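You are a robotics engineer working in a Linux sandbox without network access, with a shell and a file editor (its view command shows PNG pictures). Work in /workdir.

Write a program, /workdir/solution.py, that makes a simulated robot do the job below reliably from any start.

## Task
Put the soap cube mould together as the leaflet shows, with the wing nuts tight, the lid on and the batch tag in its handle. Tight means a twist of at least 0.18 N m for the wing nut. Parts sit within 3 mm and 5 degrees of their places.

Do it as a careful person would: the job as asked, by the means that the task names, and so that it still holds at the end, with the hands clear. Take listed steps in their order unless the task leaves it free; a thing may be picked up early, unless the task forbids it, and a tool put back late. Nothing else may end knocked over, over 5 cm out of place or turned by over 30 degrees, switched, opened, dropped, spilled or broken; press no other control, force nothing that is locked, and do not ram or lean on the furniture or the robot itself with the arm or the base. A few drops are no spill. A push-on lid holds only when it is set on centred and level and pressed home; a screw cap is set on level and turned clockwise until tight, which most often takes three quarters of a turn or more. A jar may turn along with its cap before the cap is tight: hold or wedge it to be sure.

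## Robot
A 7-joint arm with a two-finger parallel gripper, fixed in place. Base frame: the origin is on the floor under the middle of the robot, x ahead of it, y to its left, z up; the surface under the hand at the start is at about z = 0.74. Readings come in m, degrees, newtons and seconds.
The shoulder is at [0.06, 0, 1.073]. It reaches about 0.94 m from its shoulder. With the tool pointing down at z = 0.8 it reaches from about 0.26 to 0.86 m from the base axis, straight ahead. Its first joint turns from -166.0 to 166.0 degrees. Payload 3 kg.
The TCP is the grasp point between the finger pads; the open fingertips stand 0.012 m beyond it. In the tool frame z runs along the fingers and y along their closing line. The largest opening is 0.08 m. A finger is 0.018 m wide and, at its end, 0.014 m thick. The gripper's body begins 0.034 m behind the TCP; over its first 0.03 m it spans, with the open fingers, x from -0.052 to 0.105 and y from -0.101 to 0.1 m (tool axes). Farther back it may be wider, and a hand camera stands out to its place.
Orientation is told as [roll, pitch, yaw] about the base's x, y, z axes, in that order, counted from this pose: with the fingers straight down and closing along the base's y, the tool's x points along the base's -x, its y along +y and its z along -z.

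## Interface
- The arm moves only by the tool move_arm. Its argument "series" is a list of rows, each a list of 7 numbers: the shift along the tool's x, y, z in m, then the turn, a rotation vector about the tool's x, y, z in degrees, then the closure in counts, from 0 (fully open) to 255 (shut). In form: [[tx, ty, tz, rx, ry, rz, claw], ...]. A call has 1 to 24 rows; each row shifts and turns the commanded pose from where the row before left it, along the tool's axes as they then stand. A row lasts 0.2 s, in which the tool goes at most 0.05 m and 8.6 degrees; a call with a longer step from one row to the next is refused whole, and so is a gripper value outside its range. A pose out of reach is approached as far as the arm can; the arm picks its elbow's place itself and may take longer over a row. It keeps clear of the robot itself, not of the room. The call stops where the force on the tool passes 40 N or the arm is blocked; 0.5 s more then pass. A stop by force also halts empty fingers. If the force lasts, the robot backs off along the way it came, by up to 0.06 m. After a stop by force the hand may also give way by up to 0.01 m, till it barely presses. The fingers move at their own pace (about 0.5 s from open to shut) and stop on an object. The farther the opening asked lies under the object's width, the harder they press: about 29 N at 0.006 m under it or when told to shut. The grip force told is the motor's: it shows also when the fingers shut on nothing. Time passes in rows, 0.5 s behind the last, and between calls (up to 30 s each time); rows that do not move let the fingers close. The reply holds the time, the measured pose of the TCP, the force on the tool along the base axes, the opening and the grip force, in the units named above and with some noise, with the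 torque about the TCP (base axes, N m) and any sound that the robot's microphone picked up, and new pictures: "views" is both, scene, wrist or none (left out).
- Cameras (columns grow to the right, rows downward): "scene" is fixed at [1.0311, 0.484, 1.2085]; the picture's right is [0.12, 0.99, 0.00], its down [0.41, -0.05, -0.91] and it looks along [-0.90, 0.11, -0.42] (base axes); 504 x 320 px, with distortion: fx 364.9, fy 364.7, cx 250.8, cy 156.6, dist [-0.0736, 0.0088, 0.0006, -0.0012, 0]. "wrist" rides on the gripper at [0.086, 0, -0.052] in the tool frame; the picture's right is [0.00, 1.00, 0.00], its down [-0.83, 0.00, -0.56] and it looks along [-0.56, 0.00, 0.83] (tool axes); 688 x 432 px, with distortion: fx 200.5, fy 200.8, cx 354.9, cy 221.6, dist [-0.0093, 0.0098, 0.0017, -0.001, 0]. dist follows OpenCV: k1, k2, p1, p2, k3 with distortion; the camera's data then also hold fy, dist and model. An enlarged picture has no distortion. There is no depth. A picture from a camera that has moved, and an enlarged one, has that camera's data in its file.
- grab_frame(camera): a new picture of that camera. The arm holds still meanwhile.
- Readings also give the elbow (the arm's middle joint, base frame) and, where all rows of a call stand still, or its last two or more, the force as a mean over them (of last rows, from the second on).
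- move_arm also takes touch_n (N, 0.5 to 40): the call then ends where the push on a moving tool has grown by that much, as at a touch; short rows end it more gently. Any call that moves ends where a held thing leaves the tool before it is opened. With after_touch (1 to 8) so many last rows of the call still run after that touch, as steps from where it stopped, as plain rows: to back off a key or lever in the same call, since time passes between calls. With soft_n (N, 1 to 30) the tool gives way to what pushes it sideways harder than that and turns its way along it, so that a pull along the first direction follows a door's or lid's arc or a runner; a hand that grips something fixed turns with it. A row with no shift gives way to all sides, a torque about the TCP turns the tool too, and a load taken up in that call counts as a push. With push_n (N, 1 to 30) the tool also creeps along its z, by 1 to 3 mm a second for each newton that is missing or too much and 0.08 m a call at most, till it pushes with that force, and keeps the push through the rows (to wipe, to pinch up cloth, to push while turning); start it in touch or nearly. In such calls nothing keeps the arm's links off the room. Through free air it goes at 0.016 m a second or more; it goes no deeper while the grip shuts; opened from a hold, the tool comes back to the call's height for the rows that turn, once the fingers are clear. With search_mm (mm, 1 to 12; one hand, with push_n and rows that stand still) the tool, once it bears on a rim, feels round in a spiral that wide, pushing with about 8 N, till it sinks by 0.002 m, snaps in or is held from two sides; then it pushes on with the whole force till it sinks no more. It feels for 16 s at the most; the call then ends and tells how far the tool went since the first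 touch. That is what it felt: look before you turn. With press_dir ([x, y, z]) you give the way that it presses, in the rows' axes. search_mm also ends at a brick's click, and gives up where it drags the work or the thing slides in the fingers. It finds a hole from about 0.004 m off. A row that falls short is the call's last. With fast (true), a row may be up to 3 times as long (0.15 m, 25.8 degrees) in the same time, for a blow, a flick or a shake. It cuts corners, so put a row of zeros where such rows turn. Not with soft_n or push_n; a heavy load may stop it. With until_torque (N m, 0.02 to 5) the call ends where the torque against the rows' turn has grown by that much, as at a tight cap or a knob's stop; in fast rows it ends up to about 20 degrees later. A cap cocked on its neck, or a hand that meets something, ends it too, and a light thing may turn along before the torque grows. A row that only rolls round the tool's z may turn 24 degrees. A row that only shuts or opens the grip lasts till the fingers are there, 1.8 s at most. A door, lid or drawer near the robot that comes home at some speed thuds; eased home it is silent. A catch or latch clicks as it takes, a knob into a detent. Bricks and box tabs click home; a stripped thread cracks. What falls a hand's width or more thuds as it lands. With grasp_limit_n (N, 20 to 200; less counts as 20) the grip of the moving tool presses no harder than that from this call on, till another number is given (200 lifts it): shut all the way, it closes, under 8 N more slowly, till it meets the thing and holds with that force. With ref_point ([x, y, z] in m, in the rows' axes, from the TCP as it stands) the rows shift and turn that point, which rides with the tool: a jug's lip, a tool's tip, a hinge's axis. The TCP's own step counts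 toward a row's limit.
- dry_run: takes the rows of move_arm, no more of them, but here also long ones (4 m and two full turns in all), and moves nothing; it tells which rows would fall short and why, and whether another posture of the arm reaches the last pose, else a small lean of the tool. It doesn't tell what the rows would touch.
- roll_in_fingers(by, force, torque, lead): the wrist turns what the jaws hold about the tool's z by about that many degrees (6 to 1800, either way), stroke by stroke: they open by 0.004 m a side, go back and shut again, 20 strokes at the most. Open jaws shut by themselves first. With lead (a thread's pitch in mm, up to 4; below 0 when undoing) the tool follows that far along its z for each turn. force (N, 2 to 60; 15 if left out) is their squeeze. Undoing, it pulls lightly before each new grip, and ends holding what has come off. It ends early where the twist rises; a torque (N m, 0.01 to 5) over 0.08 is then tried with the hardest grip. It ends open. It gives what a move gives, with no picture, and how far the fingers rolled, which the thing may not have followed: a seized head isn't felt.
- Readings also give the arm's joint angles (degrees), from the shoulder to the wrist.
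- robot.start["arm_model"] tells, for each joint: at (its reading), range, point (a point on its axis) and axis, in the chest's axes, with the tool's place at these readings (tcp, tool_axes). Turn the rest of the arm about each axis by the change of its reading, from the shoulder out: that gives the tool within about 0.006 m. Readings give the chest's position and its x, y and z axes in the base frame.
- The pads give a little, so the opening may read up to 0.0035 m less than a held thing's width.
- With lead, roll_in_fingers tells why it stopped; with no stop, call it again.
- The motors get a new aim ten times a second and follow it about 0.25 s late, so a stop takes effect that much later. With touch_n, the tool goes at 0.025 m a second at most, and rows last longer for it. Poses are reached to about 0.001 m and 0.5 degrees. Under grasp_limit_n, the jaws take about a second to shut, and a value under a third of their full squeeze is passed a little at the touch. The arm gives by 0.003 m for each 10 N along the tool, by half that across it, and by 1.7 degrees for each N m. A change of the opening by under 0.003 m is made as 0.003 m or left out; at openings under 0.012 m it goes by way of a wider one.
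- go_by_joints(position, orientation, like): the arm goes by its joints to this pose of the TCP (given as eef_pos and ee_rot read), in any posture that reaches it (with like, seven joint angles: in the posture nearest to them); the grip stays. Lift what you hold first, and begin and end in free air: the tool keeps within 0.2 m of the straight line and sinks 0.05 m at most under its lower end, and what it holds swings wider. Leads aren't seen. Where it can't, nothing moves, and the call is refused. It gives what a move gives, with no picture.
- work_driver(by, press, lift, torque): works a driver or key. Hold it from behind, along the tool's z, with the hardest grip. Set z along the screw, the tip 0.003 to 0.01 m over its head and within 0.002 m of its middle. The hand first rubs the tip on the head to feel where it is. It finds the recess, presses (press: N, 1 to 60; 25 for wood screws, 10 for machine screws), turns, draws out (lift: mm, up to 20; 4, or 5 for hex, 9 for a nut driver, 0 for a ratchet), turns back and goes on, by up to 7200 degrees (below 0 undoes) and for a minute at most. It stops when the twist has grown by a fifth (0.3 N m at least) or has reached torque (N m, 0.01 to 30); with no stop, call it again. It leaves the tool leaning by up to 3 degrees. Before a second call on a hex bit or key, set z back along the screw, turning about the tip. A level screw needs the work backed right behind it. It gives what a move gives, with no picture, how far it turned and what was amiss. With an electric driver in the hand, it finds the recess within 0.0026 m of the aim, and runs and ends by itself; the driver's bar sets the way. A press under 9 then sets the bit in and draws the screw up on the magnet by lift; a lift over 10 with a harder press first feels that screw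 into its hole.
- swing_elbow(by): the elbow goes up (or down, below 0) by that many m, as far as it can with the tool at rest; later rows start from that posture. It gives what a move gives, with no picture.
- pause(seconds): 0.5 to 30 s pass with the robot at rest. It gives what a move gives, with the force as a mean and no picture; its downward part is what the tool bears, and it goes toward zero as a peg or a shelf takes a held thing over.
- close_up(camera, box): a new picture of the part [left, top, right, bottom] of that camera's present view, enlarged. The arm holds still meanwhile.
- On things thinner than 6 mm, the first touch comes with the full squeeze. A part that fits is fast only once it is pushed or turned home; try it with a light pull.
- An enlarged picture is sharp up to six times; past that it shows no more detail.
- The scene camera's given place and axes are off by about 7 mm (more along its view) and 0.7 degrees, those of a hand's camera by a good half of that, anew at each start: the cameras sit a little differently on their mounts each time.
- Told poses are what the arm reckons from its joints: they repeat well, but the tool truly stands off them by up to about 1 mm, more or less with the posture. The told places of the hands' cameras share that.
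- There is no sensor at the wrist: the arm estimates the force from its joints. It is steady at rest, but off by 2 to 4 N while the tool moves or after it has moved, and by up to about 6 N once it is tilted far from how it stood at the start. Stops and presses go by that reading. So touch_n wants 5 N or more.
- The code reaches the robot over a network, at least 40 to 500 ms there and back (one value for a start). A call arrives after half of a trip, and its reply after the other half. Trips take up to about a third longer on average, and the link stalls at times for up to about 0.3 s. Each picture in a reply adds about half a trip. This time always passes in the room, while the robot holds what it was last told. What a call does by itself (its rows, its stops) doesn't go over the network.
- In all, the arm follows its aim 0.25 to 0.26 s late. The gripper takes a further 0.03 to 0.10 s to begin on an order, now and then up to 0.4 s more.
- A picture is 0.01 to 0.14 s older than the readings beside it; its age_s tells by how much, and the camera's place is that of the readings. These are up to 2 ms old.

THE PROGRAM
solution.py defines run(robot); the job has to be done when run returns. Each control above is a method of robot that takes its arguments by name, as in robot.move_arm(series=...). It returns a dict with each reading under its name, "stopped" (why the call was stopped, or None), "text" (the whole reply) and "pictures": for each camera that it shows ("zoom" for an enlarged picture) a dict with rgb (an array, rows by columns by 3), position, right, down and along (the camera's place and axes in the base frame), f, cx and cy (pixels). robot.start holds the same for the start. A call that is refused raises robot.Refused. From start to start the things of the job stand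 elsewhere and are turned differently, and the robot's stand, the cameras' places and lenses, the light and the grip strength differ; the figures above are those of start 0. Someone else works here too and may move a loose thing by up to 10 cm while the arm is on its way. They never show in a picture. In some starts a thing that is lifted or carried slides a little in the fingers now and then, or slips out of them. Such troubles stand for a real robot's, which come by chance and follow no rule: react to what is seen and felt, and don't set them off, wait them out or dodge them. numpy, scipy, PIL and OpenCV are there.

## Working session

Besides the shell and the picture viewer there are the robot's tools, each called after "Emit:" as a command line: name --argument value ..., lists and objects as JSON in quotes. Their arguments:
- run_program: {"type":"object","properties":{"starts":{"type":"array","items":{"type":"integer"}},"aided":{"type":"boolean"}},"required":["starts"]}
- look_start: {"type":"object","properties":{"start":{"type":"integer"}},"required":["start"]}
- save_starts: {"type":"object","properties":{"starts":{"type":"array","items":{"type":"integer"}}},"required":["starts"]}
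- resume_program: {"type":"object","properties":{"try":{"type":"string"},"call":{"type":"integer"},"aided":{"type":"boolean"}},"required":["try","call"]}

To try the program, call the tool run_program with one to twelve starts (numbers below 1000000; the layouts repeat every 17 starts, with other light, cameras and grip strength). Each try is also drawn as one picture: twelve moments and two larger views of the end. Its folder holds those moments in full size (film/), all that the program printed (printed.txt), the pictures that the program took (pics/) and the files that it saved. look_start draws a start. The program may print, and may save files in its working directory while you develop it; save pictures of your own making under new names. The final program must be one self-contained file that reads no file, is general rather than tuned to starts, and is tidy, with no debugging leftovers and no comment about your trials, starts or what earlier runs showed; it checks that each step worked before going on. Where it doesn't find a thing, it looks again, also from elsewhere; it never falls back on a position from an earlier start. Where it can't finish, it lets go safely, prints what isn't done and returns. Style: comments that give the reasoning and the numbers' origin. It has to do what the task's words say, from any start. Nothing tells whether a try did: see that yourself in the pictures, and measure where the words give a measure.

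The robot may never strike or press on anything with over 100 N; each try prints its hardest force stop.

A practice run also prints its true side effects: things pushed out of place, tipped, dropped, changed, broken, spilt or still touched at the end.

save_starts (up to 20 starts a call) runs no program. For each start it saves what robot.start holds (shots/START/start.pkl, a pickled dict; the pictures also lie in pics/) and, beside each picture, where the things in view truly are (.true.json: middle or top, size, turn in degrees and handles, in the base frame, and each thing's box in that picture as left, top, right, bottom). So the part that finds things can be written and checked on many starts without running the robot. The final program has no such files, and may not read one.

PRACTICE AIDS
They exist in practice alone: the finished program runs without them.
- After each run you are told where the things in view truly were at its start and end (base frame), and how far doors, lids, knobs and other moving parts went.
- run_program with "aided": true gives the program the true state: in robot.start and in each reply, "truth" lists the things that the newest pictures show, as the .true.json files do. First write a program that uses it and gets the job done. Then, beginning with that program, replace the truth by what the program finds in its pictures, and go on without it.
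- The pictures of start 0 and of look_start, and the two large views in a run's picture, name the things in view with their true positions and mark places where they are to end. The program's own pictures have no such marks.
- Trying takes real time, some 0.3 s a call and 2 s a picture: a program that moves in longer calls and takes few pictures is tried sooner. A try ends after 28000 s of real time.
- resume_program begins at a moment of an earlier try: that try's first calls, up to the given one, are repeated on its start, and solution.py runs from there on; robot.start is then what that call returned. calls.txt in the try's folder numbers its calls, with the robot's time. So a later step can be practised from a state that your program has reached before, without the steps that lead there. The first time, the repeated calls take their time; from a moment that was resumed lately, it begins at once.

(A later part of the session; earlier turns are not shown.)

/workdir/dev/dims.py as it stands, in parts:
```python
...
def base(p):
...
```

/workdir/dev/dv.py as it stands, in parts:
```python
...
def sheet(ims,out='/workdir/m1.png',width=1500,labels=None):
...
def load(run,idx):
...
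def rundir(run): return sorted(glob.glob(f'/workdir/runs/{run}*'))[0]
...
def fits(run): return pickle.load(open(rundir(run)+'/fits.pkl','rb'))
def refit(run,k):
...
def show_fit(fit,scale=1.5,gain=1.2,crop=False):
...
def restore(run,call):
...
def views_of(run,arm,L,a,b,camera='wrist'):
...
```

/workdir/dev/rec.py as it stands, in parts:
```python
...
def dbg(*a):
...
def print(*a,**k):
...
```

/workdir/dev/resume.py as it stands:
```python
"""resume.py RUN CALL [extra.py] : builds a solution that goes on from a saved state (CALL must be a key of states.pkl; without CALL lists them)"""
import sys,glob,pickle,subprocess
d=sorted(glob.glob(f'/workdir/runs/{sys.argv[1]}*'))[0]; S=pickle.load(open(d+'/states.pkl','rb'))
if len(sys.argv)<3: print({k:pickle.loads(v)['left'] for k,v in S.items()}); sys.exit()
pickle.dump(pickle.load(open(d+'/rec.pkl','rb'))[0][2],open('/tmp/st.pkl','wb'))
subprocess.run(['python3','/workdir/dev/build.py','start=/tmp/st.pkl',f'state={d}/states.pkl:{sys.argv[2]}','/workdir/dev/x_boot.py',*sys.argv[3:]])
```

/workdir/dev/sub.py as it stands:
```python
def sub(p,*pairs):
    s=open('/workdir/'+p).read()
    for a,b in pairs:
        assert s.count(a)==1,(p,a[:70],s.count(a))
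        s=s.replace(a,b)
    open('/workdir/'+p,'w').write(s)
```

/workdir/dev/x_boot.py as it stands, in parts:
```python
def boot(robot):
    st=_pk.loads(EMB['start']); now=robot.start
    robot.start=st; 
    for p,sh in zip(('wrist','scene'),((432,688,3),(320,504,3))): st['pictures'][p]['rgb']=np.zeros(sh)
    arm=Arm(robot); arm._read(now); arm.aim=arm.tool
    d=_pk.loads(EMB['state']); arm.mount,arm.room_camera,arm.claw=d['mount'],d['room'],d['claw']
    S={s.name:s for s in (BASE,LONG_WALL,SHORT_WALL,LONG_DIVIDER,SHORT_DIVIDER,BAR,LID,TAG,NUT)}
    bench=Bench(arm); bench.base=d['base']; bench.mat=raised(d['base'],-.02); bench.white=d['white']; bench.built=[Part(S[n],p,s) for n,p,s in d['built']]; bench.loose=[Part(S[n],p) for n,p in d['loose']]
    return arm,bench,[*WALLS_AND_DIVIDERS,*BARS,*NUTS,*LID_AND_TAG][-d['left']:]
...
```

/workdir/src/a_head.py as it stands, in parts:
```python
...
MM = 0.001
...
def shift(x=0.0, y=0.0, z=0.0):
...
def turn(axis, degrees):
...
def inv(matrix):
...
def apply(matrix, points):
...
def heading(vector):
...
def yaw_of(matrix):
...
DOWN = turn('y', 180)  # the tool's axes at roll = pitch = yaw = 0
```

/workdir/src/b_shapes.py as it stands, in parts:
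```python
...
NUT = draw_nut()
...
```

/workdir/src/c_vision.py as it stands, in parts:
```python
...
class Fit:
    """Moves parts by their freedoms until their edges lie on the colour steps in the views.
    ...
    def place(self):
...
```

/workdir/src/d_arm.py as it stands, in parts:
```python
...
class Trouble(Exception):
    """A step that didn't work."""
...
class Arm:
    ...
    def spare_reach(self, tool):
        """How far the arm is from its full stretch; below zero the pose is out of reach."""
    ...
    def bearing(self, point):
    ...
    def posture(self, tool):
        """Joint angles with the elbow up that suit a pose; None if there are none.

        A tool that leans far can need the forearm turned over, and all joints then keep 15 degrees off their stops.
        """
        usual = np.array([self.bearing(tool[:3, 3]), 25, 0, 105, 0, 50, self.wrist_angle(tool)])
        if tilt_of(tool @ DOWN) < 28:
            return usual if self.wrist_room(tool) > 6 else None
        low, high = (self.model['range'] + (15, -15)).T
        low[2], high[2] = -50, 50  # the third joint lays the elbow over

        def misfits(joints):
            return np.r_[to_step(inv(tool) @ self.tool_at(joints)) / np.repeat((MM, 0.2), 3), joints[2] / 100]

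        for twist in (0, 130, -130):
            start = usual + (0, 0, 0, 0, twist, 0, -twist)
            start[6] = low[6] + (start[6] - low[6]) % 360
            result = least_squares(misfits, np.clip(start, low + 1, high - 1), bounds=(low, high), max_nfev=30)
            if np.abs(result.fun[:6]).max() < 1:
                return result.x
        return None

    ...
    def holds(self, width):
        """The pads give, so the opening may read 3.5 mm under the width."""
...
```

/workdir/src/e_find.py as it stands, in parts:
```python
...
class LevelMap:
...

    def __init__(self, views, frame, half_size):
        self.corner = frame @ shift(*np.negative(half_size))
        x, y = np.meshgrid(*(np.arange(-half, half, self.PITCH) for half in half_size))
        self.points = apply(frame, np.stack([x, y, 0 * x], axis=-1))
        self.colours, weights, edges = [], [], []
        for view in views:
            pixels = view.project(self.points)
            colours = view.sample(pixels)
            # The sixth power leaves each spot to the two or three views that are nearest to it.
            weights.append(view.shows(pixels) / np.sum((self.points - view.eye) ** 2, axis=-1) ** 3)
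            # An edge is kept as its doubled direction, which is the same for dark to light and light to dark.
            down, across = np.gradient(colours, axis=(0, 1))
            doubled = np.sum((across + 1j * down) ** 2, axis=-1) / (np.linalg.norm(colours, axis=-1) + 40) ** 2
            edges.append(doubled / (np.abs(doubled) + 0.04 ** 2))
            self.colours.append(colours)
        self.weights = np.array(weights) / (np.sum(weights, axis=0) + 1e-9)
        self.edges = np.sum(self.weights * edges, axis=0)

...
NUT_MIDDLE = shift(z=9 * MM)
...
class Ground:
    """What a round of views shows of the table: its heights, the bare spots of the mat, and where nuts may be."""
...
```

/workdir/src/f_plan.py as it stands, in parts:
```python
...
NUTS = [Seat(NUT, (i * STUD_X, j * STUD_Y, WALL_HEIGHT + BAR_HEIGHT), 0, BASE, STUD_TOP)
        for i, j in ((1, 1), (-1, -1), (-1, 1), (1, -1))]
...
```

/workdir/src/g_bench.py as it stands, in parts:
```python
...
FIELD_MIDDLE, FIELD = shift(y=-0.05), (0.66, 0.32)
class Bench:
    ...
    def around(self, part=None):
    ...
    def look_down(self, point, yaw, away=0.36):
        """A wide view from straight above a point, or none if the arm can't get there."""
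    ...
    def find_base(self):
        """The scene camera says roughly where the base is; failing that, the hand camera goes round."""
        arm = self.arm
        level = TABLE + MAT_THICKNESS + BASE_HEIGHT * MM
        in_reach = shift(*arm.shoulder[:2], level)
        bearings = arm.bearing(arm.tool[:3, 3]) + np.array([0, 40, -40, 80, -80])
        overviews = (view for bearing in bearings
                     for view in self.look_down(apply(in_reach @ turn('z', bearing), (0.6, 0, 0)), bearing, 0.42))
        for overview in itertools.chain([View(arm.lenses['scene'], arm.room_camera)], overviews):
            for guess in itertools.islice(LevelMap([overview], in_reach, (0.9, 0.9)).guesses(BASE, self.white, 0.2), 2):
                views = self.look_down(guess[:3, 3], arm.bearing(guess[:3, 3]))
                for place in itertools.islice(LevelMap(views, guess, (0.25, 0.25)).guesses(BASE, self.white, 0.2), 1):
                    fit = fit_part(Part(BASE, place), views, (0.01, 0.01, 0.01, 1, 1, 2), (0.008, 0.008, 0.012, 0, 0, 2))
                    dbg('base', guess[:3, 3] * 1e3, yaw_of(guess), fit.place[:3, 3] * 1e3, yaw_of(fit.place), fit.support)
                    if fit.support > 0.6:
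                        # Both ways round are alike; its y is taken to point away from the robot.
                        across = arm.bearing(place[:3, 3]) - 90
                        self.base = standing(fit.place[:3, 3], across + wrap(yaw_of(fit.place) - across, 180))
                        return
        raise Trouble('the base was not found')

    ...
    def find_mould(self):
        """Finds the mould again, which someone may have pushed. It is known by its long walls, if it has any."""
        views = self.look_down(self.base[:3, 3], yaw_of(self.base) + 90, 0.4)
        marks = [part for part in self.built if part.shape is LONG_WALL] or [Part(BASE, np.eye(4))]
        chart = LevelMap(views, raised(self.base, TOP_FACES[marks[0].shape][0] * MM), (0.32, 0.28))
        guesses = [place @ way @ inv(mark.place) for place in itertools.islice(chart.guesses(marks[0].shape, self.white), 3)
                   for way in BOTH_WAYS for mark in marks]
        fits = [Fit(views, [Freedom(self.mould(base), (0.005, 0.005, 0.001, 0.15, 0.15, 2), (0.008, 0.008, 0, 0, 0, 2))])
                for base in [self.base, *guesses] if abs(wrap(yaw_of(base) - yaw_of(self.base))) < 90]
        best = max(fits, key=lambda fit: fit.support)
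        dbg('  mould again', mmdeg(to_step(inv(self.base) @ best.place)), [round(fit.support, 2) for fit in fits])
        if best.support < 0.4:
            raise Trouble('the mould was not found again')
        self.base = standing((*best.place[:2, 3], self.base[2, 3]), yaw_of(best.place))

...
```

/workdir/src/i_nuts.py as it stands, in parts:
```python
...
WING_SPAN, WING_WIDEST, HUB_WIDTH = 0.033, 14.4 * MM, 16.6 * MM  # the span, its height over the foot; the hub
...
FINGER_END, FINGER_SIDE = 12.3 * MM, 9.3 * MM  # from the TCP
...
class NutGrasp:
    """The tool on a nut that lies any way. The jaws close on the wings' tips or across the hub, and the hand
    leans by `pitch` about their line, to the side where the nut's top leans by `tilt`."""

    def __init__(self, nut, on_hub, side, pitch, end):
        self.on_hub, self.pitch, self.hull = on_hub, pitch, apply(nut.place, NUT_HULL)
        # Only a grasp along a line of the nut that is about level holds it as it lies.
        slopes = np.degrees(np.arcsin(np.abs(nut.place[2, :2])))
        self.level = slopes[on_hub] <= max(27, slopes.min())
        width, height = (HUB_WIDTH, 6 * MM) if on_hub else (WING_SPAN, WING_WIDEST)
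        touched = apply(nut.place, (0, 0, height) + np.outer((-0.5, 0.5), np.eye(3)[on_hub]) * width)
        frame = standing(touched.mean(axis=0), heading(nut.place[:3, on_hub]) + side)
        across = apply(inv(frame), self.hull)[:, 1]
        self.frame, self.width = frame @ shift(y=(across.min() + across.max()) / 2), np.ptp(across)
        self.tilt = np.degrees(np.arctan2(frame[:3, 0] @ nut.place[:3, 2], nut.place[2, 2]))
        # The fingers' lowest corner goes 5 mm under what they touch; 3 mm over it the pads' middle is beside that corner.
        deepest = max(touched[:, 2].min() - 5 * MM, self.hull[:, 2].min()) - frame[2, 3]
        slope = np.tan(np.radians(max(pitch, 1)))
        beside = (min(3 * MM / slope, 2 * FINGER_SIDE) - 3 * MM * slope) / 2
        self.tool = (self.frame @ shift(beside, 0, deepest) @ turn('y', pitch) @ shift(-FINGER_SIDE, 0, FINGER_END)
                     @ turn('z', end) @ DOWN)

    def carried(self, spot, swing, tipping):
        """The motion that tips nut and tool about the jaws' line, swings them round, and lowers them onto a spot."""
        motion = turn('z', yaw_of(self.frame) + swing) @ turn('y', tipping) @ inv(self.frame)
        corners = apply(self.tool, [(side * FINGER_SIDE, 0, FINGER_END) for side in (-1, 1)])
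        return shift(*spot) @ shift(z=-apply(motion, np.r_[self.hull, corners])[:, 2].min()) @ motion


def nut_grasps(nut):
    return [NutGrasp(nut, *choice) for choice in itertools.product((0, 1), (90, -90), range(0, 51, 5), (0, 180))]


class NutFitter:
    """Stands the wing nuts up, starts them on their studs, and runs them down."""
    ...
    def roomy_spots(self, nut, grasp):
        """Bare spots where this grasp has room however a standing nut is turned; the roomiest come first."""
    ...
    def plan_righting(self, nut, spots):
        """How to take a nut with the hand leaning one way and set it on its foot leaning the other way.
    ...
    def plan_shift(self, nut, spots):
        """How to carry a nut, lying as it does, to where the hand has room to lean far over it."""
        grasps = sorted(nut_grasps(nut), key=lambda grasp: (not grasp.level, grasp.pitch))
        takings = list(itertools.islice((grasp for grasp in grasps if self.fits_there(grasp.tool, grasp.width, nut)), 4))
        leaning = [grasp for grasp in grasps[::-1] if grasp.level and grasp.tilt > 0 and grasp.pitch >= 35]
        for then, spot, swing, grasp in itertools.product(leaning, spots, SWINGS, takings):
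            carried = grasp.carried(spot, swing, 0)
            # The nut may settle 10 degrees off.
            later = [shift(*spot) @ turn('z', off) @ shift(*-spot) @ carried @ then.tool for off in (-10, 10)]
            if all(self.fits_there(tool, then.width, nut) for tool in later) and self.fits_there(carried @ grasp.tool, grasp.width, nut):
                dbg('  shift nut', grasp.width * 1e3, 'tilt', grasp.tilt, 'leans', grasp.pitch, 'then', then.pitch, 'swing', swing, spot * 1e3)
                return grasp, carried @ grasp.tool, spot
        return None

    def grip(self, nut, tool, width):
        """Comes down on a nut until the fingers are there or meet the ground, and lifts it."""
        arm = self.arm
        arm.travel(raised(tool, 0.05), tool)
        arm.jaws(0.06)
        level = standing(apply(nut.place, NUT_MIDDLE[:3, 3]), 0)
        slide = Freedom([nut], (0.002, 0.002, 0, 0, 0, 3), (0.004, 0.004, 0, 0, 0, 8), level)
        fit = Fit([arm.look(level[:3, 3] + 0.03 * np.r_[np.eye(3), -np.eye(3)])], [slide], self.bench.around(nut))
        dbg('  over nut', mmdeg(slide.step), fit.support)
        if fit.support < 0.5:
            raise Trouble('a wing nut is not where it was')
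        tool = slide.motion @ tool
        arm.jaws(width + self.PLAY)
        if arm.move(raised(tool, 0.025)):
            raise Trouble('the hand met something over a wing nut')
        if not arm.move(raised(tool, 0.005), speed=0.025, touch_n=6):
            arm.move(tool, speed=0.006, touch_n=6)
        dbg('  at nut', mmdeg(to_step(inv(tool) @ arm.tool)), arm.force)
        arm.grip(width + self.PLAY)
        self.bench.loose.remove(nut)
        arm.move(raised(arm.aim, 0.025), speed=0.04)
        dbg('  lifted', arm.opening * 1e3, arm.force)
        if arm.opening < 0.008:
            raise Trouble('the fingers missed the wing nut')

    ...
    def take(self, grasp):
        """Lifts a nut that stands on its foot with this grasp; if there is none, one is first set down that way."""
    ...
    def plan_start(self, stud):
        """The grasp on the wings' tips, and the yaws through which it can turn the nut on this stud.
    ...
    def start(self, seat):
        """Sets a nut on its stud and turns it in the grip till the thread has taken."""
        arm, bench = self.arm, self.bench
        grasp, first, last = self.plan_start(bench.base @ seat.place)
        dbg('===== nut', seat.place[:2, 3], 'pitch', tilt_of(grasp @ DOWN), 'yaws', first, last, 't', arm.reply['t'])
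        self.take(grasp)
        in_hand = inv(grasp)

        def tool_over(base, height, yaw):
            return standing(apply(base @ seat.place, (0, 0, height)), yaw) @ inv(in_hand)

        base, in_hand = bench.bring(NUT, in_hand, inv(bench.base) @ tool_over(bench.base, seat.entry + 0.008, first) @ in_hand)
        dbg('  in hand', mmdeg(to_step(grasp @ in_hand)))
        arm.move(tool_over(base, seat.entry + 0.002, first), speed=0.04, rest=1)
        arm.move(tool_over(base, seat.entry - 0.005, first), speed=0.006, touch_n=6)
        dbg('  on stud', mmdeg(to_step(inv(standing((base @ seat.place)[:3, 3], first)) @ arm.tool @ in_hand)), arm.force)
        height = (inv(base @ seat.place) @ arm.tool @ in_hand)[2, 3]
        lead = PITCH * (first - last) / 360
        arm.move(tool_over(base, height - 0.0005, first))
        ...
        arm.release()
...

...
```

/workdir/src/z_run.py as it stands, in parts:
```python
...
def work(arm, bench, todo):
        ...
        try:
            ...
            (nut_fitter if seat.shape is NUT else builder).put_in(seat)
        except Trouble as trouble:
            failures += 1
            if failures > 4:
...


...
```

```bash
cd /workdir && python3 - <<'E'
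exec(open('/workdir/dev/sub.py').read())
sub('src/d_arm.py',
("""        A tool that leans far can need the forearm turned over, and all joints then keep 15 degrees off their stops.
""","""        A tool that leans far can need the forearm turned over, and the joints then keep 15 degrees off their stops.
"""),
("""        low[2], high[2] = -50, 50  # the third joint lays the elbow over
""","""        high[1] += 13              # at full stretch the upper arm comes down close to its stop
        low[2], high[2] = -50, 50  # the third joint lays the elbow over
"""))
sub('src/i_nuts.py',
("""    leans by `pitch` about their line, to the side where the nut's top leans by `tilt`.\"\"\"

    def __init__(self, nut, on_hub, side, pitch, end):""","""    leans by `pitch` about their line, to the side where the nut's top leans by `tilt`.

    For the last of the arm's reach the jaws may come `askew` and stop 5 mm short; the nut then turns into them.
    \"\"\"

    def __init__(self, nut, on_hub, side, pitch, end, askew=0):"""),
("slopes[on_hub] <= max(27, slopes.min())","slopes[on_hub] <= max(27, slopes.min()) and not askew"),
("heading(nut.place[:3, on_hub]) + side)","heading(nut.place[:3, on_hub]) + side + askew)"),
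("""        self.tool = (self.frame @ shift(beside, 0, deepest) @ turn('y', pitch) @ shift(-FINGER_SIDE, 0, FINGER_END)
                     @ turn('z', end) @ DOWN)""","""        self.tool = (self.frame @ shift(beside, 0, deepest) @ turn('y', pitch)
                     @ shift(-FINGER_SIDE, 0, FINGER_END + (5 * MM if askew else 0)) @ turn('z', end) @ DOWN)"""),
("""def nut_grasps(nut):
    return [NutGrasp(nut, *choice) for choice in itertools.product((0, 1), (90, -90), range(0, 51, 5), (0, 180))]""",
"""def nut_grasps(nut, skews=(0,)):
    return [NutGrasp(nut, *choice) for choice in itertools.product((0, 1), (90, -90), range(0, 51, 5), (0, 180), skews)]"""),
("""        \"\"\"How to carry a nut, lying as it does, to where the hand has room to lean far over it.\"\"\"
        grasps = sorted(nut_grasps(nut), key=lambda grasp: (not grasp.level, grasp.pitch))
""","""        \"\"\"How to carry a nut, lying as it does, to where the hand has the room and reach to lean far over it.\"\"\"
        grasps = sorted(nut_grasps(nut), key=lambda grasp: (not grasp.level, grasp.pitch))
        grasps += nut_grasps(nut, (5, -5, 15, -15, 30, -30, 45, -45))
"""))
E
cat > dev/t34.py <<'E'
exec(open('/workdir/dev/dv.py').read())
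arm,bench,L=restore('030_start63',789); V=views_of('030_start63',arm,L,768,782)
bench.ground=g=Ground(V,bench.mat@FIELD_MIDDLE,FIELD,bench.white,bench.around())
nf=NutFitter(arm,bench); grasp,_,_=nf.plan_start(bench.base@NUTS[3].place)
nut=[p for p in bench.loose if p.shape is NUT][0]; place=nut.place.copy(); mid=apply(place,NUT_MIDDLE[:3,3])
for a in range(0,360,40):
    nut.place=shift(*mid)@turn('z',a)@shift(*-mid)@place; t=time.time(); S=nf.roomy_spots(nut,grasp); r=nf.plan_righting(nut,S) or nf.plan_shift(nut,S)
    print(a,round(time.time()-t,1),None if r is None else (r[0].on_hub,round(arm.spare_reach(r[0].tool)*1e3,1),arm.posture(r[0].tool).round(),arm.posture(r[1]).round()))
E
python3 dev/t34.py
```

```text
  shift nut 21.218666461761966 tilt -19.696884261388508 leans 40 then 50 swing -60 [355.04 409.17 749.18]
0 3.2 (1, np.float64(4.1), array([  48.,   86.,   -0.,   39.,   -9.,   16., -169.]), array([ 66.,  29.,  -4., 131., -75.,  38., -33.]))
  right nut 17.18130450517219 tilt -27.678226224699028 leans 45 -45 swing 0 [627.63 552.05 749.18]
40 0.6 (1, np.float64(3.4), array([  45.,   88.,    8.,   38.,    2.,   10., -194.]), array([  32.,   64.,   11.,   86.,  -20.,  -13., -179.]))
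  shift nut 27.515437361908923 tilt -24.781468908849163 leans 45 then 50 swing 60 [627.63 552.05 749.18]
80 2.0 (0, np.float64(4.5), array([  48.,   87.,   -2.,   38.,  -22.,   11., -151.]), array([20., 66., 28., 74., 35., 30., 81.]))
  shift nut 30.932383779658245 tilt -11.180926745344598 leans 40 then 50 swing 30 [627.63 552.05 749.18]
120 2.1 (0, np.float64(2.7), array([  48.,   87.,   -0.,   36.,   -7.,   17., -170.]), array([43., 59.,  3., 79., 69., 18., 87.]))
  shift nut 28.951233998787213 tilt 2.3893460683802816 leans 40 then 50 swing 0 [627.63 552.05 749.18]
160 1.1 (0, np.float64(3.3), array([  38.,   88.,   23.,   37.,  -16.,   19., -194.]), array([45., 60.,  4., 79., 70.,  5., 98.]))
  shift nut 17.28016743327486 tilt 26.828063667838872 leans 45 then 50 swing -60 [627.63 552.05 749.18]
200 1.9 (1, np.float64(5.2), array([  48.,   86.,   -3.,   39.,  -22.,   11., -150.]), array([ 56.,  66.,  -7.,  65., -52.,  49., -70.]))
  shift nut 16.45862177267127 tilt 29.095227821591276 leans 45 then 50 swing -90 [627.63 552.05 749.18]
240 3.0 (1, np.float64(4.6), array([  37.,   89.,   25.,   39.,  -19.,   12., -194.]), array([ 55.,  72.,  -5.,  53., -47.,  61., -68.]))
  shift nut 30.88433971345983 tilt 15.929147315430066 leans 40 then 50 swing 0 [355.04 409.17 749.18]
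280 1.7 (0, np.float64(4.0), array([  49.,   85.,   -4.,   38.,  -19.,   19., -148.]), array([  55.,   27.,   -1.,  133., -145.,   22.,  -17.]))
  shift nut 28.95123399878706 tilt -2.389346068380255 leans 40 then 50 swing 0 [355.04 409.17 749.18]
320 2.5 (0, np.float64(3.3), array([  47.,   86.,   -0.,   37.,  -17.,   18., -158.]), array([  38.,   28.,   14.,  134., -149.,   24.,  -24.]))
```

```bash
cd /workdir && python3 - <<'E'
exec(open('/workdir/dev/sub.py').read())
sub('src/e_find.py',
("""    def __init__(self, views, frame, half_size):
        self.corner""","""    def __init__(self, views, frame, half_size):
        if not views:
            raise Trouble('the arm got to no place to look from')
        self.corner"""))
sub('src/g_bench.py',
("""                views = self.look_down(guess[:3, 3], arm.bearing(guess[:3, 3]))
""","""                views = self.look_down(guess[:3, 3], arm.bearing(guess[:3, 3])) or [overview]
"""),
("""        views = self.look_down(self.base[:3, 3], yaw_of(self.base) + 90, 0.4)
        marks""","""        views = next(filter(None, (self.look_down(self.base[:3, 3], yaw_of(self.base) + yaw, 0.4) for yaw in (90, 45, 135))), [])
        marks"""))
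sub('src/z_run.py',
("""    except Trouble as trouble:
        print(f'Stopped""","""    except Exception as trouble:  # whatever it is, the hand still has to let go safely
        print(f'Stopped"""))
sub('dev/x_boot.py',("for n,p in d['loose']]","for n,p in d['loose'] if n!='wing nut']"))
E
python3 - <<'E'
s=open('/workdir/src/z_run.py').read()
s=s.replace("""safely
        print(""","""safely
        dbg(_tb.format_exc()[-900:] if not isinstance(trouble, Trouble) else '')
        print(""")
open('/workdir/src/z_run.py','w').write(s)
E
python3 dev/resume.py 030_start63 764
```

```text
(no output)
```

Emit:
resume_program --try "030_start63" --call 764

```text
start 63: the program ran to its end; ended at 1629 s after 165 calls; force stops 0; side effects: none; picture: runs/041_start63/film.png
truly, at the start (base frame, m): cube mould base middle [0.215, 0.62, 0.793], turned 0.0 degrees; long mould wall middle [-0.065, 0.515, 0.774], turned 0.0 degrees; short mould wall middle [0.57, 0.555, 0.774], turned -90.0 degrees; long divider middle [0.51, 0.7, 0.771], turned 0.0 degrees; clamp bar middle [0.215, 0.485, 0.762], turned 90.0 degrees; long mould wall middle [-0.151, 0.42, 0.774], turned 4.0 degrees; short mould wall middle [0.615, 0.555, 0.774], turned 90.0 degrees; long divider middle [0.51, 0.658, 0.771], turned 0.0 degrees; clamp bar middle [0.215, 0.423, 0.762], turned 90.0 degrees; short divider middle [0.4, 0.555, 0.771], turned 90.0 degrees; short divider middle [0.441, 0.555, 0.771], turned 90.0 degrees; short divider middle [0.482, 0.555, 0.771], turned 90.0 degrees; short divider middle [0.523, 0.555, 0.771], turned 90.0 degrees; mould lid middle [-0.097, 0.665, 0.767], turned -158.0 degrees; batch tag middle [0.585, 0.44, 0.774], turned 0.0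 degrees; wing nut middle [0.355, 0.405, 0.758], turned -128.0 degrees
truly, at the end (base frame, m): cube mould base middle [0.215, 0.62, 0.793], turned 0.0 degrees; long mould wall middle [0.216, 0.69, 0.794], turned 0.0 degrees; short mould wall middle [0.322, 0.621, 0.794], turned -90.0 degrees; long divider middle [0.216, 0.6, 0.791], turned 0.0 degrees; clamp bar middle [0.34, 0.619, 0.824], turned 180.0 degrees; long mould wall middle [0.215, 0.55, 0.794], turned 180.0 degrees; short mould wall middle [0.11, 0.621, 0.794], turned 90.0 degrees; long divider middle [0.216, 0.641, 0.791], turned 0.0 degrees; clamp bar middle [0.091, 0.62, 0.824], turned 180.0 degrees; short divider middle [0.155, 0.621, 0.791], turned -90.0 degrees; short divider middle [0.195, 0.621, 0.791], turned 90.0 degrees; short divider middle [0.236, 0.621, 0.791], turned 90.0 degrees; short divider middle [0.277, 0.621, 0.791], turned 90.0 degrees; mould lid middle [-0.097, 0.665, 0.767], turned -158.0 degrees; batch tag middle [0.585, 0.44, 0.774], turned 0.0 degrees; wing nut middle [0.34, 0.69, 0.838], turned -35.0 degrees
the fingers missed the wing nut; looking again
the fingers missed the wing nut; looking again
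the hand finds no room at a wing nut; looking again
the hand finds no room at a wing nut; looking again
Stopped the hand finds no room at a wing nut 3
real s 294 cpu 78
```

```bash
cd /workdir && grep -v 'mould again\|spots\|survey' runs/041_start63/dbg.txt | cut -c1-170 | head -24; python3 - <<'E'
exec(open('/workdir/dev/dv.py').read())
run='041_start63'; F=fits(run); L=pickle.load(open(rundir(run)+'/rec.pkl','rb'))
ims=[]
for k,f in enumerate(F):
    if f['parts'][0][0]=='wing nut' and len(f['views'])==1:
        V,Fr,O=refit(run,k); ims+=show_fit(Fit(V,Fr,O),scale=1); print(k,f['call'])
sheet(ims)
E
```

```text
[0|-1] ===== nut [ 0.12 -0.07] pitch 0.0 yaws 323.01 59.01 t 1331.8
[22|25]   nut [652.69 660.3  744.71] tilt 29.26 xtilt -26.81 yaw 19.12 low 740.73 0.81
[22|25]   shift nut 21.21 tilt -19.8 leans 40 then 50 swing -60 [354.6  409.67 749.18]
[27|26]   over nut [-0.71 -0.66  0.    0.   -0.   -0.09] 0.83
[31|26]   at nut [ 1.35 -0.04 -0.82  0.12  0.1  -0.02] [1.3 0.9 5.2]
[33|26]   lifted 2.4 [2.5 1.5 0.8]
[33|26] PRINT the fingers missed the wing nut; looking again
[37|26]    stopped: stopped in row 8: the force on the tool changed by as much as was aske [2.7 1.2 1.8] [-0.1   0.24 -0.04] 2.4
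[67|59]   nut [659.79 659.23 741.34] tilt 0.88 xtilt 0.43 yaw 38.19 low 741.21 0.8
[67|59] ===== nut [ 0.12 -0.07] pitch 0.0 yaws 322.93 58.93 t 1440.6
[67|59]   shift nut 16.5 tilt 0.36 leans 45 then 50 swing -60 [627.28 552.38 749.18]
[72|60]   over nut [-0.28 -0.35  0.    0.    0.   -0.12] 0.8
[76|60]    stopped: stopped in row 5: the force on the tool changed by as much as was aske [2.2 0.8 2.6] [-0.21  0.17 -0.01] 25.5
[76|60]   at nut [ 2.35  0.16 -1.7   0.27 -0.   -0.17] [2.2 0.8 2.6]
[78|60]   lifted 2.4 [1.5 2.4 0.6]
[78|60] PRINT the fingers missed the wing nut; looking again
[109|93]   nut [667.26 665.3  740.74] tilt 0.85 xtilt 0.36 yaw 42.82 low 740.62 0.81
[109|93] ===== nut [ 0.12 -0.07] pitch 0.0 yaws 322.94 58.94 t 1517.5
[109|93] PRINT the hand finds no room at a wing nut; looking again
[138|126]   nut [667.19 665.36 741.06] tilt 0.56 xtilt -0.11 yaw 42.91 low 740.98 0.79
[138|126] ===== nut [ 0.12 -0.07] pitch 0.0 yaws 322.93 58.93 t 1569.5
[138|126] PRINT the hand finds no room at a wing nut; looking again
[164|159]   nut [667.23 665.06 741.31] tilt 0.6 xtilt -0.17 yaw -136.94 low 741.23 0.8
[164|159] ===== nut [ 0.12 -0.07] pitch 0.0 yaws 322.96 58.96 t 1616.8
26 27
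60 72
```

View /workdir/m1.png

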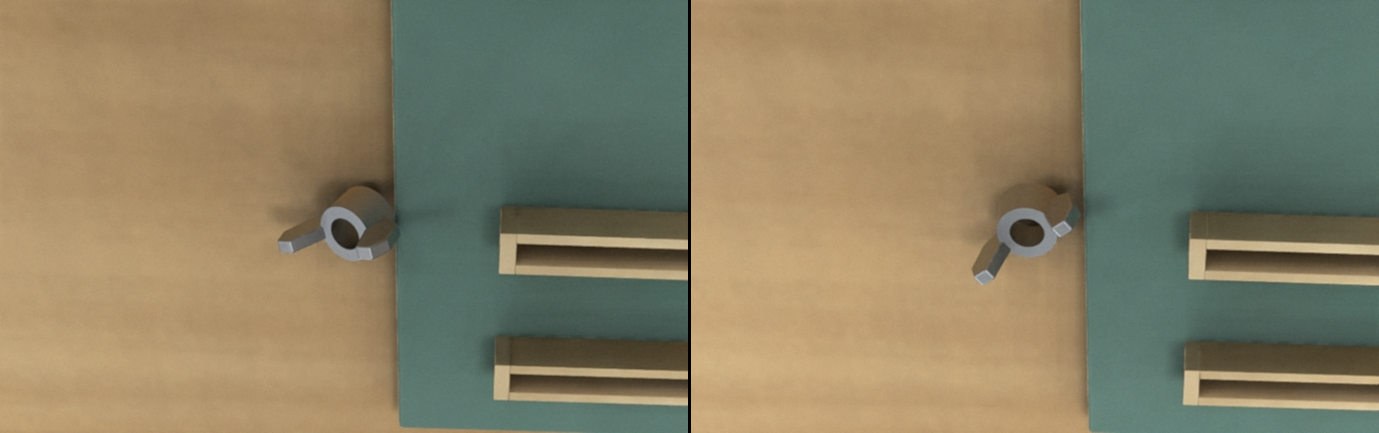

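```bash
cd /workdir && grep -h -A1 'at nut' runs/030_start*/dbg.txt runs/02[4-9]*/dbg.txt | grep lifted | awk '{printf "%s ",$3}'; python3 - <<'E'
exec(open('/workdir/dev/sub.py').read())
sub('src/i_nuts.py',
("""    For the last of the arm's reach the jaws may come `askew` and stop 5 mm short; the nut then turns into them.
""","""    For the last of the arm's reach, they may come `askew` and take only the nearest 8 mm, which is mostly a wing.
"""),
("end, askew=0):","end, askew=None):"),
("slopes.min()) and not askew","slopes.min()) and askew is None"),
("+ side + askew)","+ side + (askew or 0))"),
("""        self.tool = (self.frame @ shift(beside, 0, deepest) @ turn('y', pitch)
                     @ shift(-FINGER_SIDE, 0, FINGER_END + (5 * MM if askew else 0)) @ turn('z', end) @ DOWN)""",
"""        self.tool = (self.frame @ shift(beside, 0, deepest) @ turn('y', pitch) @ shift(-FINGER_SIDE, 0, FINGER_END)
                     @ turn('z', end) @ DOWN)
        if askew is not None:
            sideways, _, depths = apply(inv(self.tool), self.hull).T
            self.tool = self.tool @ shift(z=min(0, depths[np.abs(sideways) < FINGER_SIDE].min(initial=1) + 8 * MM - FINGER_END))"""),
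("""def nut_grasps(nut, skews=(0,)):
    return [NutGrasp(nut, *choice) for choice in itertools.product((0, 1), (90, -90), range(0, 51, 5), (0, 180), skews)]""",
"""def nut_grasps(nut, askew=None):
    return [NutGrasp(nut, *choice, askew) for choice in itertools.product((0, 1), (90, -90), range(0, 51, 5), (0, 180))]"""),
("""        grasps += nut_grasps(nut, (5, -5, 15, -15, 30, -30, 45, -45))
""","""        grasps += [grasp for askew in (0, 10, -10, 20, -20, 30, -30, 45) for grasp in nut_grasps(nut, askew)]
"""),
("        if arm.opening < 0.008:\n","        if arm.opening < MM:\n"),
("""        self.take(grasp)
        in_hand""","""        self.take(grasp)
        if not arm.holds(WING_SPAN):
            raise Trouble('the fingers missed the tips of the wings')
        in_hand"""))
E
python3 dev/t34.py | cut -c1-150; python3 dev/resume.py 030_start63 764
```

```text
15.0 31.8 15.6 31.8 30.9 31.8 31.5 31.8 31.5 31.7 31.5 18.7 31.5 31.4 31.4 31.4 31.4 31.4 31.5 30.4 31.5 30.4 31.5 31.5 31.5 31.5 31.5 31.6 31.6 15.0 31.6 31.6 31.6 31.7 31.7 31.7 15.2 31.7 31.7 15.2 31.7 31.7 31.7 31.7 15.6 31.7 31.7 31.5 31.7   shift nut 17.673641753486123 tilt -25.786416096517875 leans 40 then 50 swing -90 [355.04 409.17 749.18]
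0 3.2 (1, np.float64(6.1), array([  52.,   83.,   -8.,   40.,  -28.,   24., -128.]), array([ 67.,  37.,  -3., 113., -32.,  63., -27.]))
  right nut 17.18130450517219 tilt -27.678226224699028 leans 45 -45 swing 0 [627.63 552.05 749.18]
40 0.7 (1, np.float64(3.4), array([  45.,   88.,    8.,   38.,    2.,   10., -194.]), array([  32.,   64.,   11.,   86.,  -20.,  -13., -179.]))
  shift nut 29.528516044245805 tilt -21.80173922424782 leans 40 then 50 swing 60 [627.63 552.05 749.18]
80 1.7 (0, np.float64(4.0), array([  50.,   85.,   -5.,   37.,  -24.,   22., -138.]), array([38., 59.,  4., 77., 60., 30., 80.]))
  shift nut 30.938867042437153 tilt -13.62871933898469 leans 40 then 50 swing 30 [627.63 552.05 749.18]
120 2.0 (0, np.float64(6.5), array([  48.,   84.,    0.,   42.,    3.,   14., -184.]), array([41., 58.,  4., 79., 66., 21., 84.]))
  shift nut 28.951233998787213 tilt 2.3893460683802816 leans 40 then 50 swing 0 [627.63 552.05 749.18]
160 1.5 (0, np.float64(4.4), array([  38.,   87.,   22.,   39.,  -16.,   18., -194.]), array([46., 60.,  3., 79., 72.,  6., 98.]))
  shift nut 17.673641753486187 tilt 25.786416096517883 leans 45 then 50 swing -60 [627.63 552.05 749.18]
200 1.9 (1, np.float64(3.4), array([  47.,   88.,   -0.,   37.,  -13.,   10., -165.]), array([ 55.,  65.,  -7.,  68., -56.,  44., -71.]))
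  shift nut 16.2904962099297 tilt 29.193933484243747 leans 40 then 50 swing -90 [627.63 552.05 749.18]
240 2.8 (1, np.float64(3.7), array([  47.,   86.,    3.,   38.,    7.,   16., -194.]), array([ 54.,  74.,  -4.,  47., -41.,  65., -71.]))
  shift nut 30.93886704243709 tilt 13.628719338984691 leans 40 then 50 swing 0 [355.04 409.17 749.18]
280 1.5 (0, np.float64(6.4), array([  50.,   83.,   -4.,   40.,  -27.,   21., -136.]), array([  73.,   28.,  -17.,  132., -140.,   18.,  -11.]))
  shift nut 30.866871980389927 tilt 8.606868773837535 leans 40 then 50 swing 0 [355.04 409.17 749.18]
320 2.4 (0, np.float64(8.0), array([  37.,   84.,   21.,   43.,  -15.,   16., -194.]), array([114.,  42., -50., 137., 149.,  31.,  57.]))
```

Emit:
resume_program --try "030_start63" --call 764

```text
start 63: the program ran to its end; ended at 1706 s after 197 calls; force stops 0; side effects: none; picture: runs/042_start63/film.png
truly, at the start (base frame, m): cube mould base middle [0.215, 0.62, 0.793], turned 0.0 degrees; long mould wall middle [-0.065, 0.515, 0.774], turned 0.0 degrees; short mould wall middle [0.57, 0.555, 0.774], turned -90.0 degrees; long divider middle [0.51, 0.7, 0.771], turned 0.0 degrees; clamp bar middle [0.215, 0.485, 0.762], turned 90.0 degrees; long mould wall middle [-0.151, 0.42, 0.774], turned 4.0 degrees; short mould wall middle [0.615, 0.555, 0.774], turned 90.0 degrees; long divider middle [0.51, 0.658, 0.771], turned 0.0 degrees; clamp bar middle [0.215, 0.423, 0.762], turned 90.0 degrees; short divider middle [0.4, 0.555, 0.771], turned 90.0 degrees; short divider middle [0.441, 0.555, 0.771], turned 90.0 degrees; short divider middle [0.482, 0.555, 0.771], turned 90.0 degrees; short divider middle [0.523, 0.555, 0.771], turned 90.0 degrees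; mould lid middle [-0.097, 0.665, 0.767], turned -158.0 degrees; batch tag middle [0.585, 0.44, 0.774], turned 0.0 degrees; wing nut middle [0.355, 0.405, 0.758], turned -128.0 degrees
truly, at the end (base frame, m): cube mould base middle [0.216, 0.62, 0.793], turned 0.0 degrees; long mould wall middle [0.217, 0.69, 0.794], turned 0.0 degrees; short mould wall middle [0.322, 0.62, 0.794], turned -90.0 degrees; long divider middle [0.216, 0.6, 0.791], turned 0.0 degrees; clamp bar middle [0.34, 0.619, 0.824], turned 180.0 degrees; long mould wall middle [0.216, 0.55, 0.794], turned 180.0 degrees; short mould wall middle [0.11, 0.621, 0.794], turned 90.0 degrees; long divider middle [0.216, 0.641, 0.791], turned 0.0 degrees; clamp bar middle [0.091, 0.62, 0.824], turned 180.0 degrees; short divider middle [0.155, 0.621, 0.791], turned -90.0 degrees; short divider middle [0.195, 0.621, 0.791], turned 90.0 degrees; short divider middle [0.236, 0.62, 0.791], turned 90.0 degrees; short divider middle [0.277, 0.62, 0.791], turned 90.0 degrees; mould lid middle [0.216, 0.619, 0.832], turned 180.0 degrees; batch tag middle [0.216, 0.619, 0.861], turned 0.0 degrees; wing nut middle [0.341, 0.689, 0.838], turned -35.0 degrees
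real s 574 cpu 52
```

```bash
cd /workdir && grep -v 'mould \|spots\|survey' runs/042_start63/dbg.txt | cut -c1-150 | head -24; grep -c . runs/042_start63/dbg.txt
```

```text
[0|-1] ===== nut [ 0.12 -0.07] pitch 0.0 yaws 323.01 59.01 t 1331.8
[22|25]   nut [652.53 660.13 745.09] tilt 28.84 xtilt -26.32 yaw 19.25 low 741.16 0.82
[22|25]   shift nut 17.68 tilt -25.37 leans 40 then 50 swing -90 [354.6  409.67 749.18]
[27|26]   over nut [-0.3  -0.22 -0.   -0.    0.   -0.29] 0.81
[31|26]   at nut [ 0.6  -0.54  0.02  0.18 -0.   -0.1 ] [1.4 0.8 0.6]
[33|26]   lifted 2.4 [2.  1.3 0.8]
[38|26]    stopped: stopped in row 5: the force on the tool changed by as much as was aske [-1.8 -1.7 -1. ] [ 0.09 -0.01  0.13] 2.4
[38|26]   set down [ 0.3  -0.25 -0.99 -0.07  0.   -0.03] [-1.8 -1.7 -1. ]
[48|50]   nut [353.38 412.91 750.07] tilt 0.45 xtilt -0.36 yaw -66.8 low 750.01 0.75
[53|51]   over nut [-0.12  0.11 -0.   -0.   -0.   -0.21] 0.78
[57|51]   at nut [ 0.02  0.1  -0.13  0.2  -0.1   0.09] [ 1.5  2.1 -0.4]
[59|51]   lifted 31.5 [ 1.3  1.5 -1.9]
[64|53]   in hand [-0.01  0.39 -0.67  0.01  0.12 -0.02]
[66|53]    stopped: stopped in row 4: the force on the tool changed by as much as was aske [1.6 2.2 0.5] [-0.2   0.1   0.17] 31.5
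[66|53]   on stud [-0.3  -0.26  8.02  0.01 -0.18 -0.12] [1.6 2.2 0.5]
[69|53]   turned  [-0.06  0.44  7.03  0.31 -0.18  0.18] [0.1 1.  0.3] [-0.16  0.07  0.11]
[71|53]   pull None [-0.1   0.44  7.13  0.31 -0.08  0.18] [ 0.7  1.4 -5.4] None
[80|77]   nut [339.77 548.98 835.98] tilt 1.06 xtilt 1.05 yaw -121.63 low 835.83 0.79
[130|77]    stopped: stopped in row 9: the torque grew by the amount asked; the commanded p [ 0.1  1.1 -0.3] [-0.1   0.04  0.26] 18.5
[131|77]   free [ 0.   -0.06  0.12] 116.9
[132|77]    stopped: stopped in row 11: the torque grew by the amount asked; the commanded  [-0.1  1.7  0.1] [-0.21  0.03 -0.02] 21.0
[132|77]   tight True stroke 10 lean 0 [-0.21  0.03 -0.02] [-0.1  1.7  0.1] 103.6 21.0
[140|101]   nut [339.91 549.16 829.7 ] tilt 0.43 xtilt -0.41 yaw 137.54 low 829.64 0.85
[140|101] ===== lid grasp 0 0 0 yaw 22 way 0.0 t 1617.3
53
```

```bash
cd /workdir && grep -h -B3 '  tight' runs/030_start*/dbg.txt runs/042*/dbg.txt | grep -v '^--' | sed 's/stopped: stopped in row\(.*\): the torque.*commanded p\?/S\1/' | cut -d' ' -f2- | paste - - - - | sed 's/  */ /g' | cut -c1-230; grep -h 'EXP\|tight\|free' runs/026*/dbg.txt | head -20 | cut -c1-160
```

```text
 S 6 [-1.3 -1.2 -1.7] [-0.01 -0.01 0.29] 17.7	 free [-0.09 -0.09 -0.1 ] 143.4	 S 11 [-0.5 -2.5 -1.6] [0.17 0.16 0.32] 18.3	 tight True stroke 10 lean 0 [0.17 0.16 0.32] [-0.5 -2.5 -1.6] 129.4 18.3
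 S 8 [-1.1 -0.8 -0.1] [0.1 0.17 0.16] 19.2	 free [-0.02 -0.05 -0.06] 155.9	 S 11 [-0.9 -0.2 -1.5] [-0.06 0.15 -0.04] 29.7	 tight True stroke 10 lean 0 [-0.06 0.15 -0.04] [-0.9 -0.2 -1.5] 142.6 29.7
 S 7 [-1.4 -0.8 0. ] [-0.05 0.13 0.38] 19.2	 free [-0.12 0.07 0.13] 157.2	 S 11 [-1.6 -1. -0.5] [-0.05 -0.02 0.46] 17.4	 tight True stroke 10 lean 0 [-0.05 -0.02 0.46] [-1.6 -1. -0.5] 143.4 17.4
 S 8 [-1.6 0.4 -1.1] [-0.19 0.06 0.17] 17.4	 free [-0.03 0.09 0.09] 135.0	 S 13 [ 0.1 -0.6 -2.1] [-0.04 0.35 0.46] 18.9	 tight True stroke 10 lean 0 [-0.04 0.35 0.46] [ 0.1 -0.6 -2.1] 119.0 18.9
 S 11 [ 2. -0.3 -0.3] [0.06 0.02 0.61] 16.9	 free [ 0.07 -0.06 -0.03] -140.5	 S 11 [ 0.8 -0.3 -0.3] [ 0. 0.09 -0.06] 29.9	 tight True stroke 12 lean 2 [ 0. 0.09 -0.06] [ 0.8 -0.3 -0.3] -154.3 29.9
 S 9 [1.9 1.1 0.5] [-0.02 0.28 0.06] 22.2	 free [ 0.11 -0.02 0.07] 148.7	 S 16 [1.2 0.8 0.4] [-0.06 0.2 0.1 ] 22.7	 tight True stroke 10 lean 0 [-0.06 0.2 0.1 ] [1.2 0.8 0.4] 130.4 22.7
 S 9 [ 0.7 -0.7 0.4] [0.13 0.13 0.28] 19.1	 free [-0.1 -0.11 -0.01] 148.0	 S 9 [ 2.5 -0.2 0.6] [0.19 0.32 0.6 ] 16.5	 tight True stroke 10 lean 0 [0.19 0.32 0.6 ] [ 2.5 -0.2 0.6] 137.0 16.5
 S 7 [ 2.3 1.1 -0.2] [-0.11 -0.04 0.32] 18.9	 free [0.09 0.03 0.05] 131.9	 S 11 [1.1 1.1 0.9] [-0.28 0.16 0.21] 20.2	 tight True stroke 10 lean 0 [-0.28 0.16 0.21] [1.1 1.1 0.9] 119.1 20.2
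 S 11 [ 0.1 4. -1. ] [-0.45 -0.31 -0.23] 21.0	 free [ 0.04 -0.35 -0.05] 126.1	 S 16 [ 0.8 3.6 -1.3] [-0.42 -0.13 0.65] 17.1	 tight True stroke 10 lean 0 [-0.42 -0.13 0.65] [ 0.8 3.6 -1.3] 106.4 17.1
 S 6 [-0.7 3.2 -1.4] [-0.25 -0.33 -0.1 ] 20.7	 free [-0.21 -0.08 -0.19] 162.7	 S 13 [-0.4 4.3 -0.4] [-0.47 -0.15 0.11] 18.5	 tight True stroke 10 lean 0 [-0.47 -0.15 0.11] [-0.4 4.3 -0.4] 146.4 18.5
 S 8 [ 0.4 5.6 -1.3] [-0.35 0.02 -0.01] 19.6	 free [-0.42 -0.22 -0.09] 155.9	 S 17 [-0.2 4.1 -0.6] [-0.22 -0.32 0.38] 16.0	 tight True stroke 10 lean 0 [-0.22 -0.32 0.38] [-0.2 4.1 -0.6] 134.0 16.0
 S 10 [-0.1 2.9 -2.9] [-0.12 -0.22 0.42] 16.0	 free [-0.09 -0.01 -0.09] 119.9	 S 13 [-0.3 2. -0.1] [-0.1 -0.44 0.04] 18.5	 tight True stroke 10 lean 0 [-0.1 -0.44 0.04] [-0.3 2. -0.1] 104.0 18.5
 S 9 [ 0.4 1.7 -0.9] [-0.1 0.1 0.49] 18.9	 free [-0.18 0.24 0.11] 121.9	 S 10 [ 0. 0.5 -0.1] [-0.1 0.12 0.61] 15.7	 tight True stroke 10 lean 0 [-0.1 0.12 0.61] [ 0. 0.5 -0.1] 109.9 15.7
 S 10 [ 0.2 -0.1 -0.9] [ 0.06 -0.19 0.26] 18.2	 free [-0.09 0.02 -0.04] 140.3	 S 11 [0.2 0.1 0. ] [-0.08 0.1 0.05] 21.0	 tight True stroke 10 lean 0 [-0.08 0.1 0.05] [0.2 0.1 0. ] 127.2 21.0
 S 10 [ 1.8 1.1 -0.4] [-0.14 -0.01 0.54] 15.4	 free [0. 0.23 0.18] 140.1	 S 15 [0.4 2.1 0.5] [-0.23 0.05 0.71] 17.1	 tight True stroke 10 lean 0 [-0.23 0.05 0.71] [0.4 2.1 0.5] 122.5 17.1
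 S 8 [ 0.2 -0.5 -0.6] [-0.16 -0.08 -0.08] 20.5	 free [-0.18 0.04 -0.06] 136.8	 S 18 [-1.2 0.1 -0.4] [-0.16 -0.12 0.48] 17.3	 tight True stroke 10 lean 0 [-0.16 -0.12 0.48] [-1.2 0.1 -0.4] 114.4 17.3
 nut [-17.78 559.65 835.83] tilt 0.19 xtilt -0.05 yaw -85.53 low 835.81 0.8	 stopped: stopped in row 9: the arm was blocked (hand on something outside); the [-1.3 -0.5 1.3] [-0.1 -0.07 -0.03] 19.8	 free [-0.05 -0.05 -0.03] 74.1	 t
 S 8 [-1. -0.6 0. ] [ 0.05 -0.13 -0.01] 21.0	 free [-0.16 -0.18 -0.23] 159.3	 S 12 [-0.8 0.1 -0.6] [-0.21 -0.18 -0.1 ] 20.5	 tight True stroke 7 lean 0 [-0.21 -0.18 -0.1 ] [-0.8 0.1 -0.6] 144.2 20.5
 stopped: stopped in row 1: the held thing left the tool; the commanded pose is [-0.3 0.6 -1.3] [-0.2 0.13 -0.02] 20.5	 free [-0.2 0.13 -0.02] 148.9	 S 10 [-0.5 0.7 -1.5] [-0.26 -0.03 0.43] 16.3	 tight True stroke 10 lean 0 [-0.26
 S 7 [-1.3 0.8 0.4] [-0.27 -0.08 0.01] 20.5	 free [-0.2 -0.07 -0.05] 136.4	 S 16 [-1.1 0.2 0.3] [-0.07 0.06 -0.06] 29.5	 tight True stroke 10 lean 0 [-0.07 0.06 -0.06] [-1.1 0.2 0.3] 115.1 29.5
 S 9 [ 0.1 1.1 -0.3] [-0.1 0.04 0.26] 18.5	 free [ 0. -0.06 0.12] 116.9	 S 11 [-0.1 1.7 0.1] [-0.21 0.03 -0.02] 21.0	 tight True stroke 10 lean 0 [-0.21 0.03 -0.02] [-0.1 1.7 0.1] 103.6 21.0
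```

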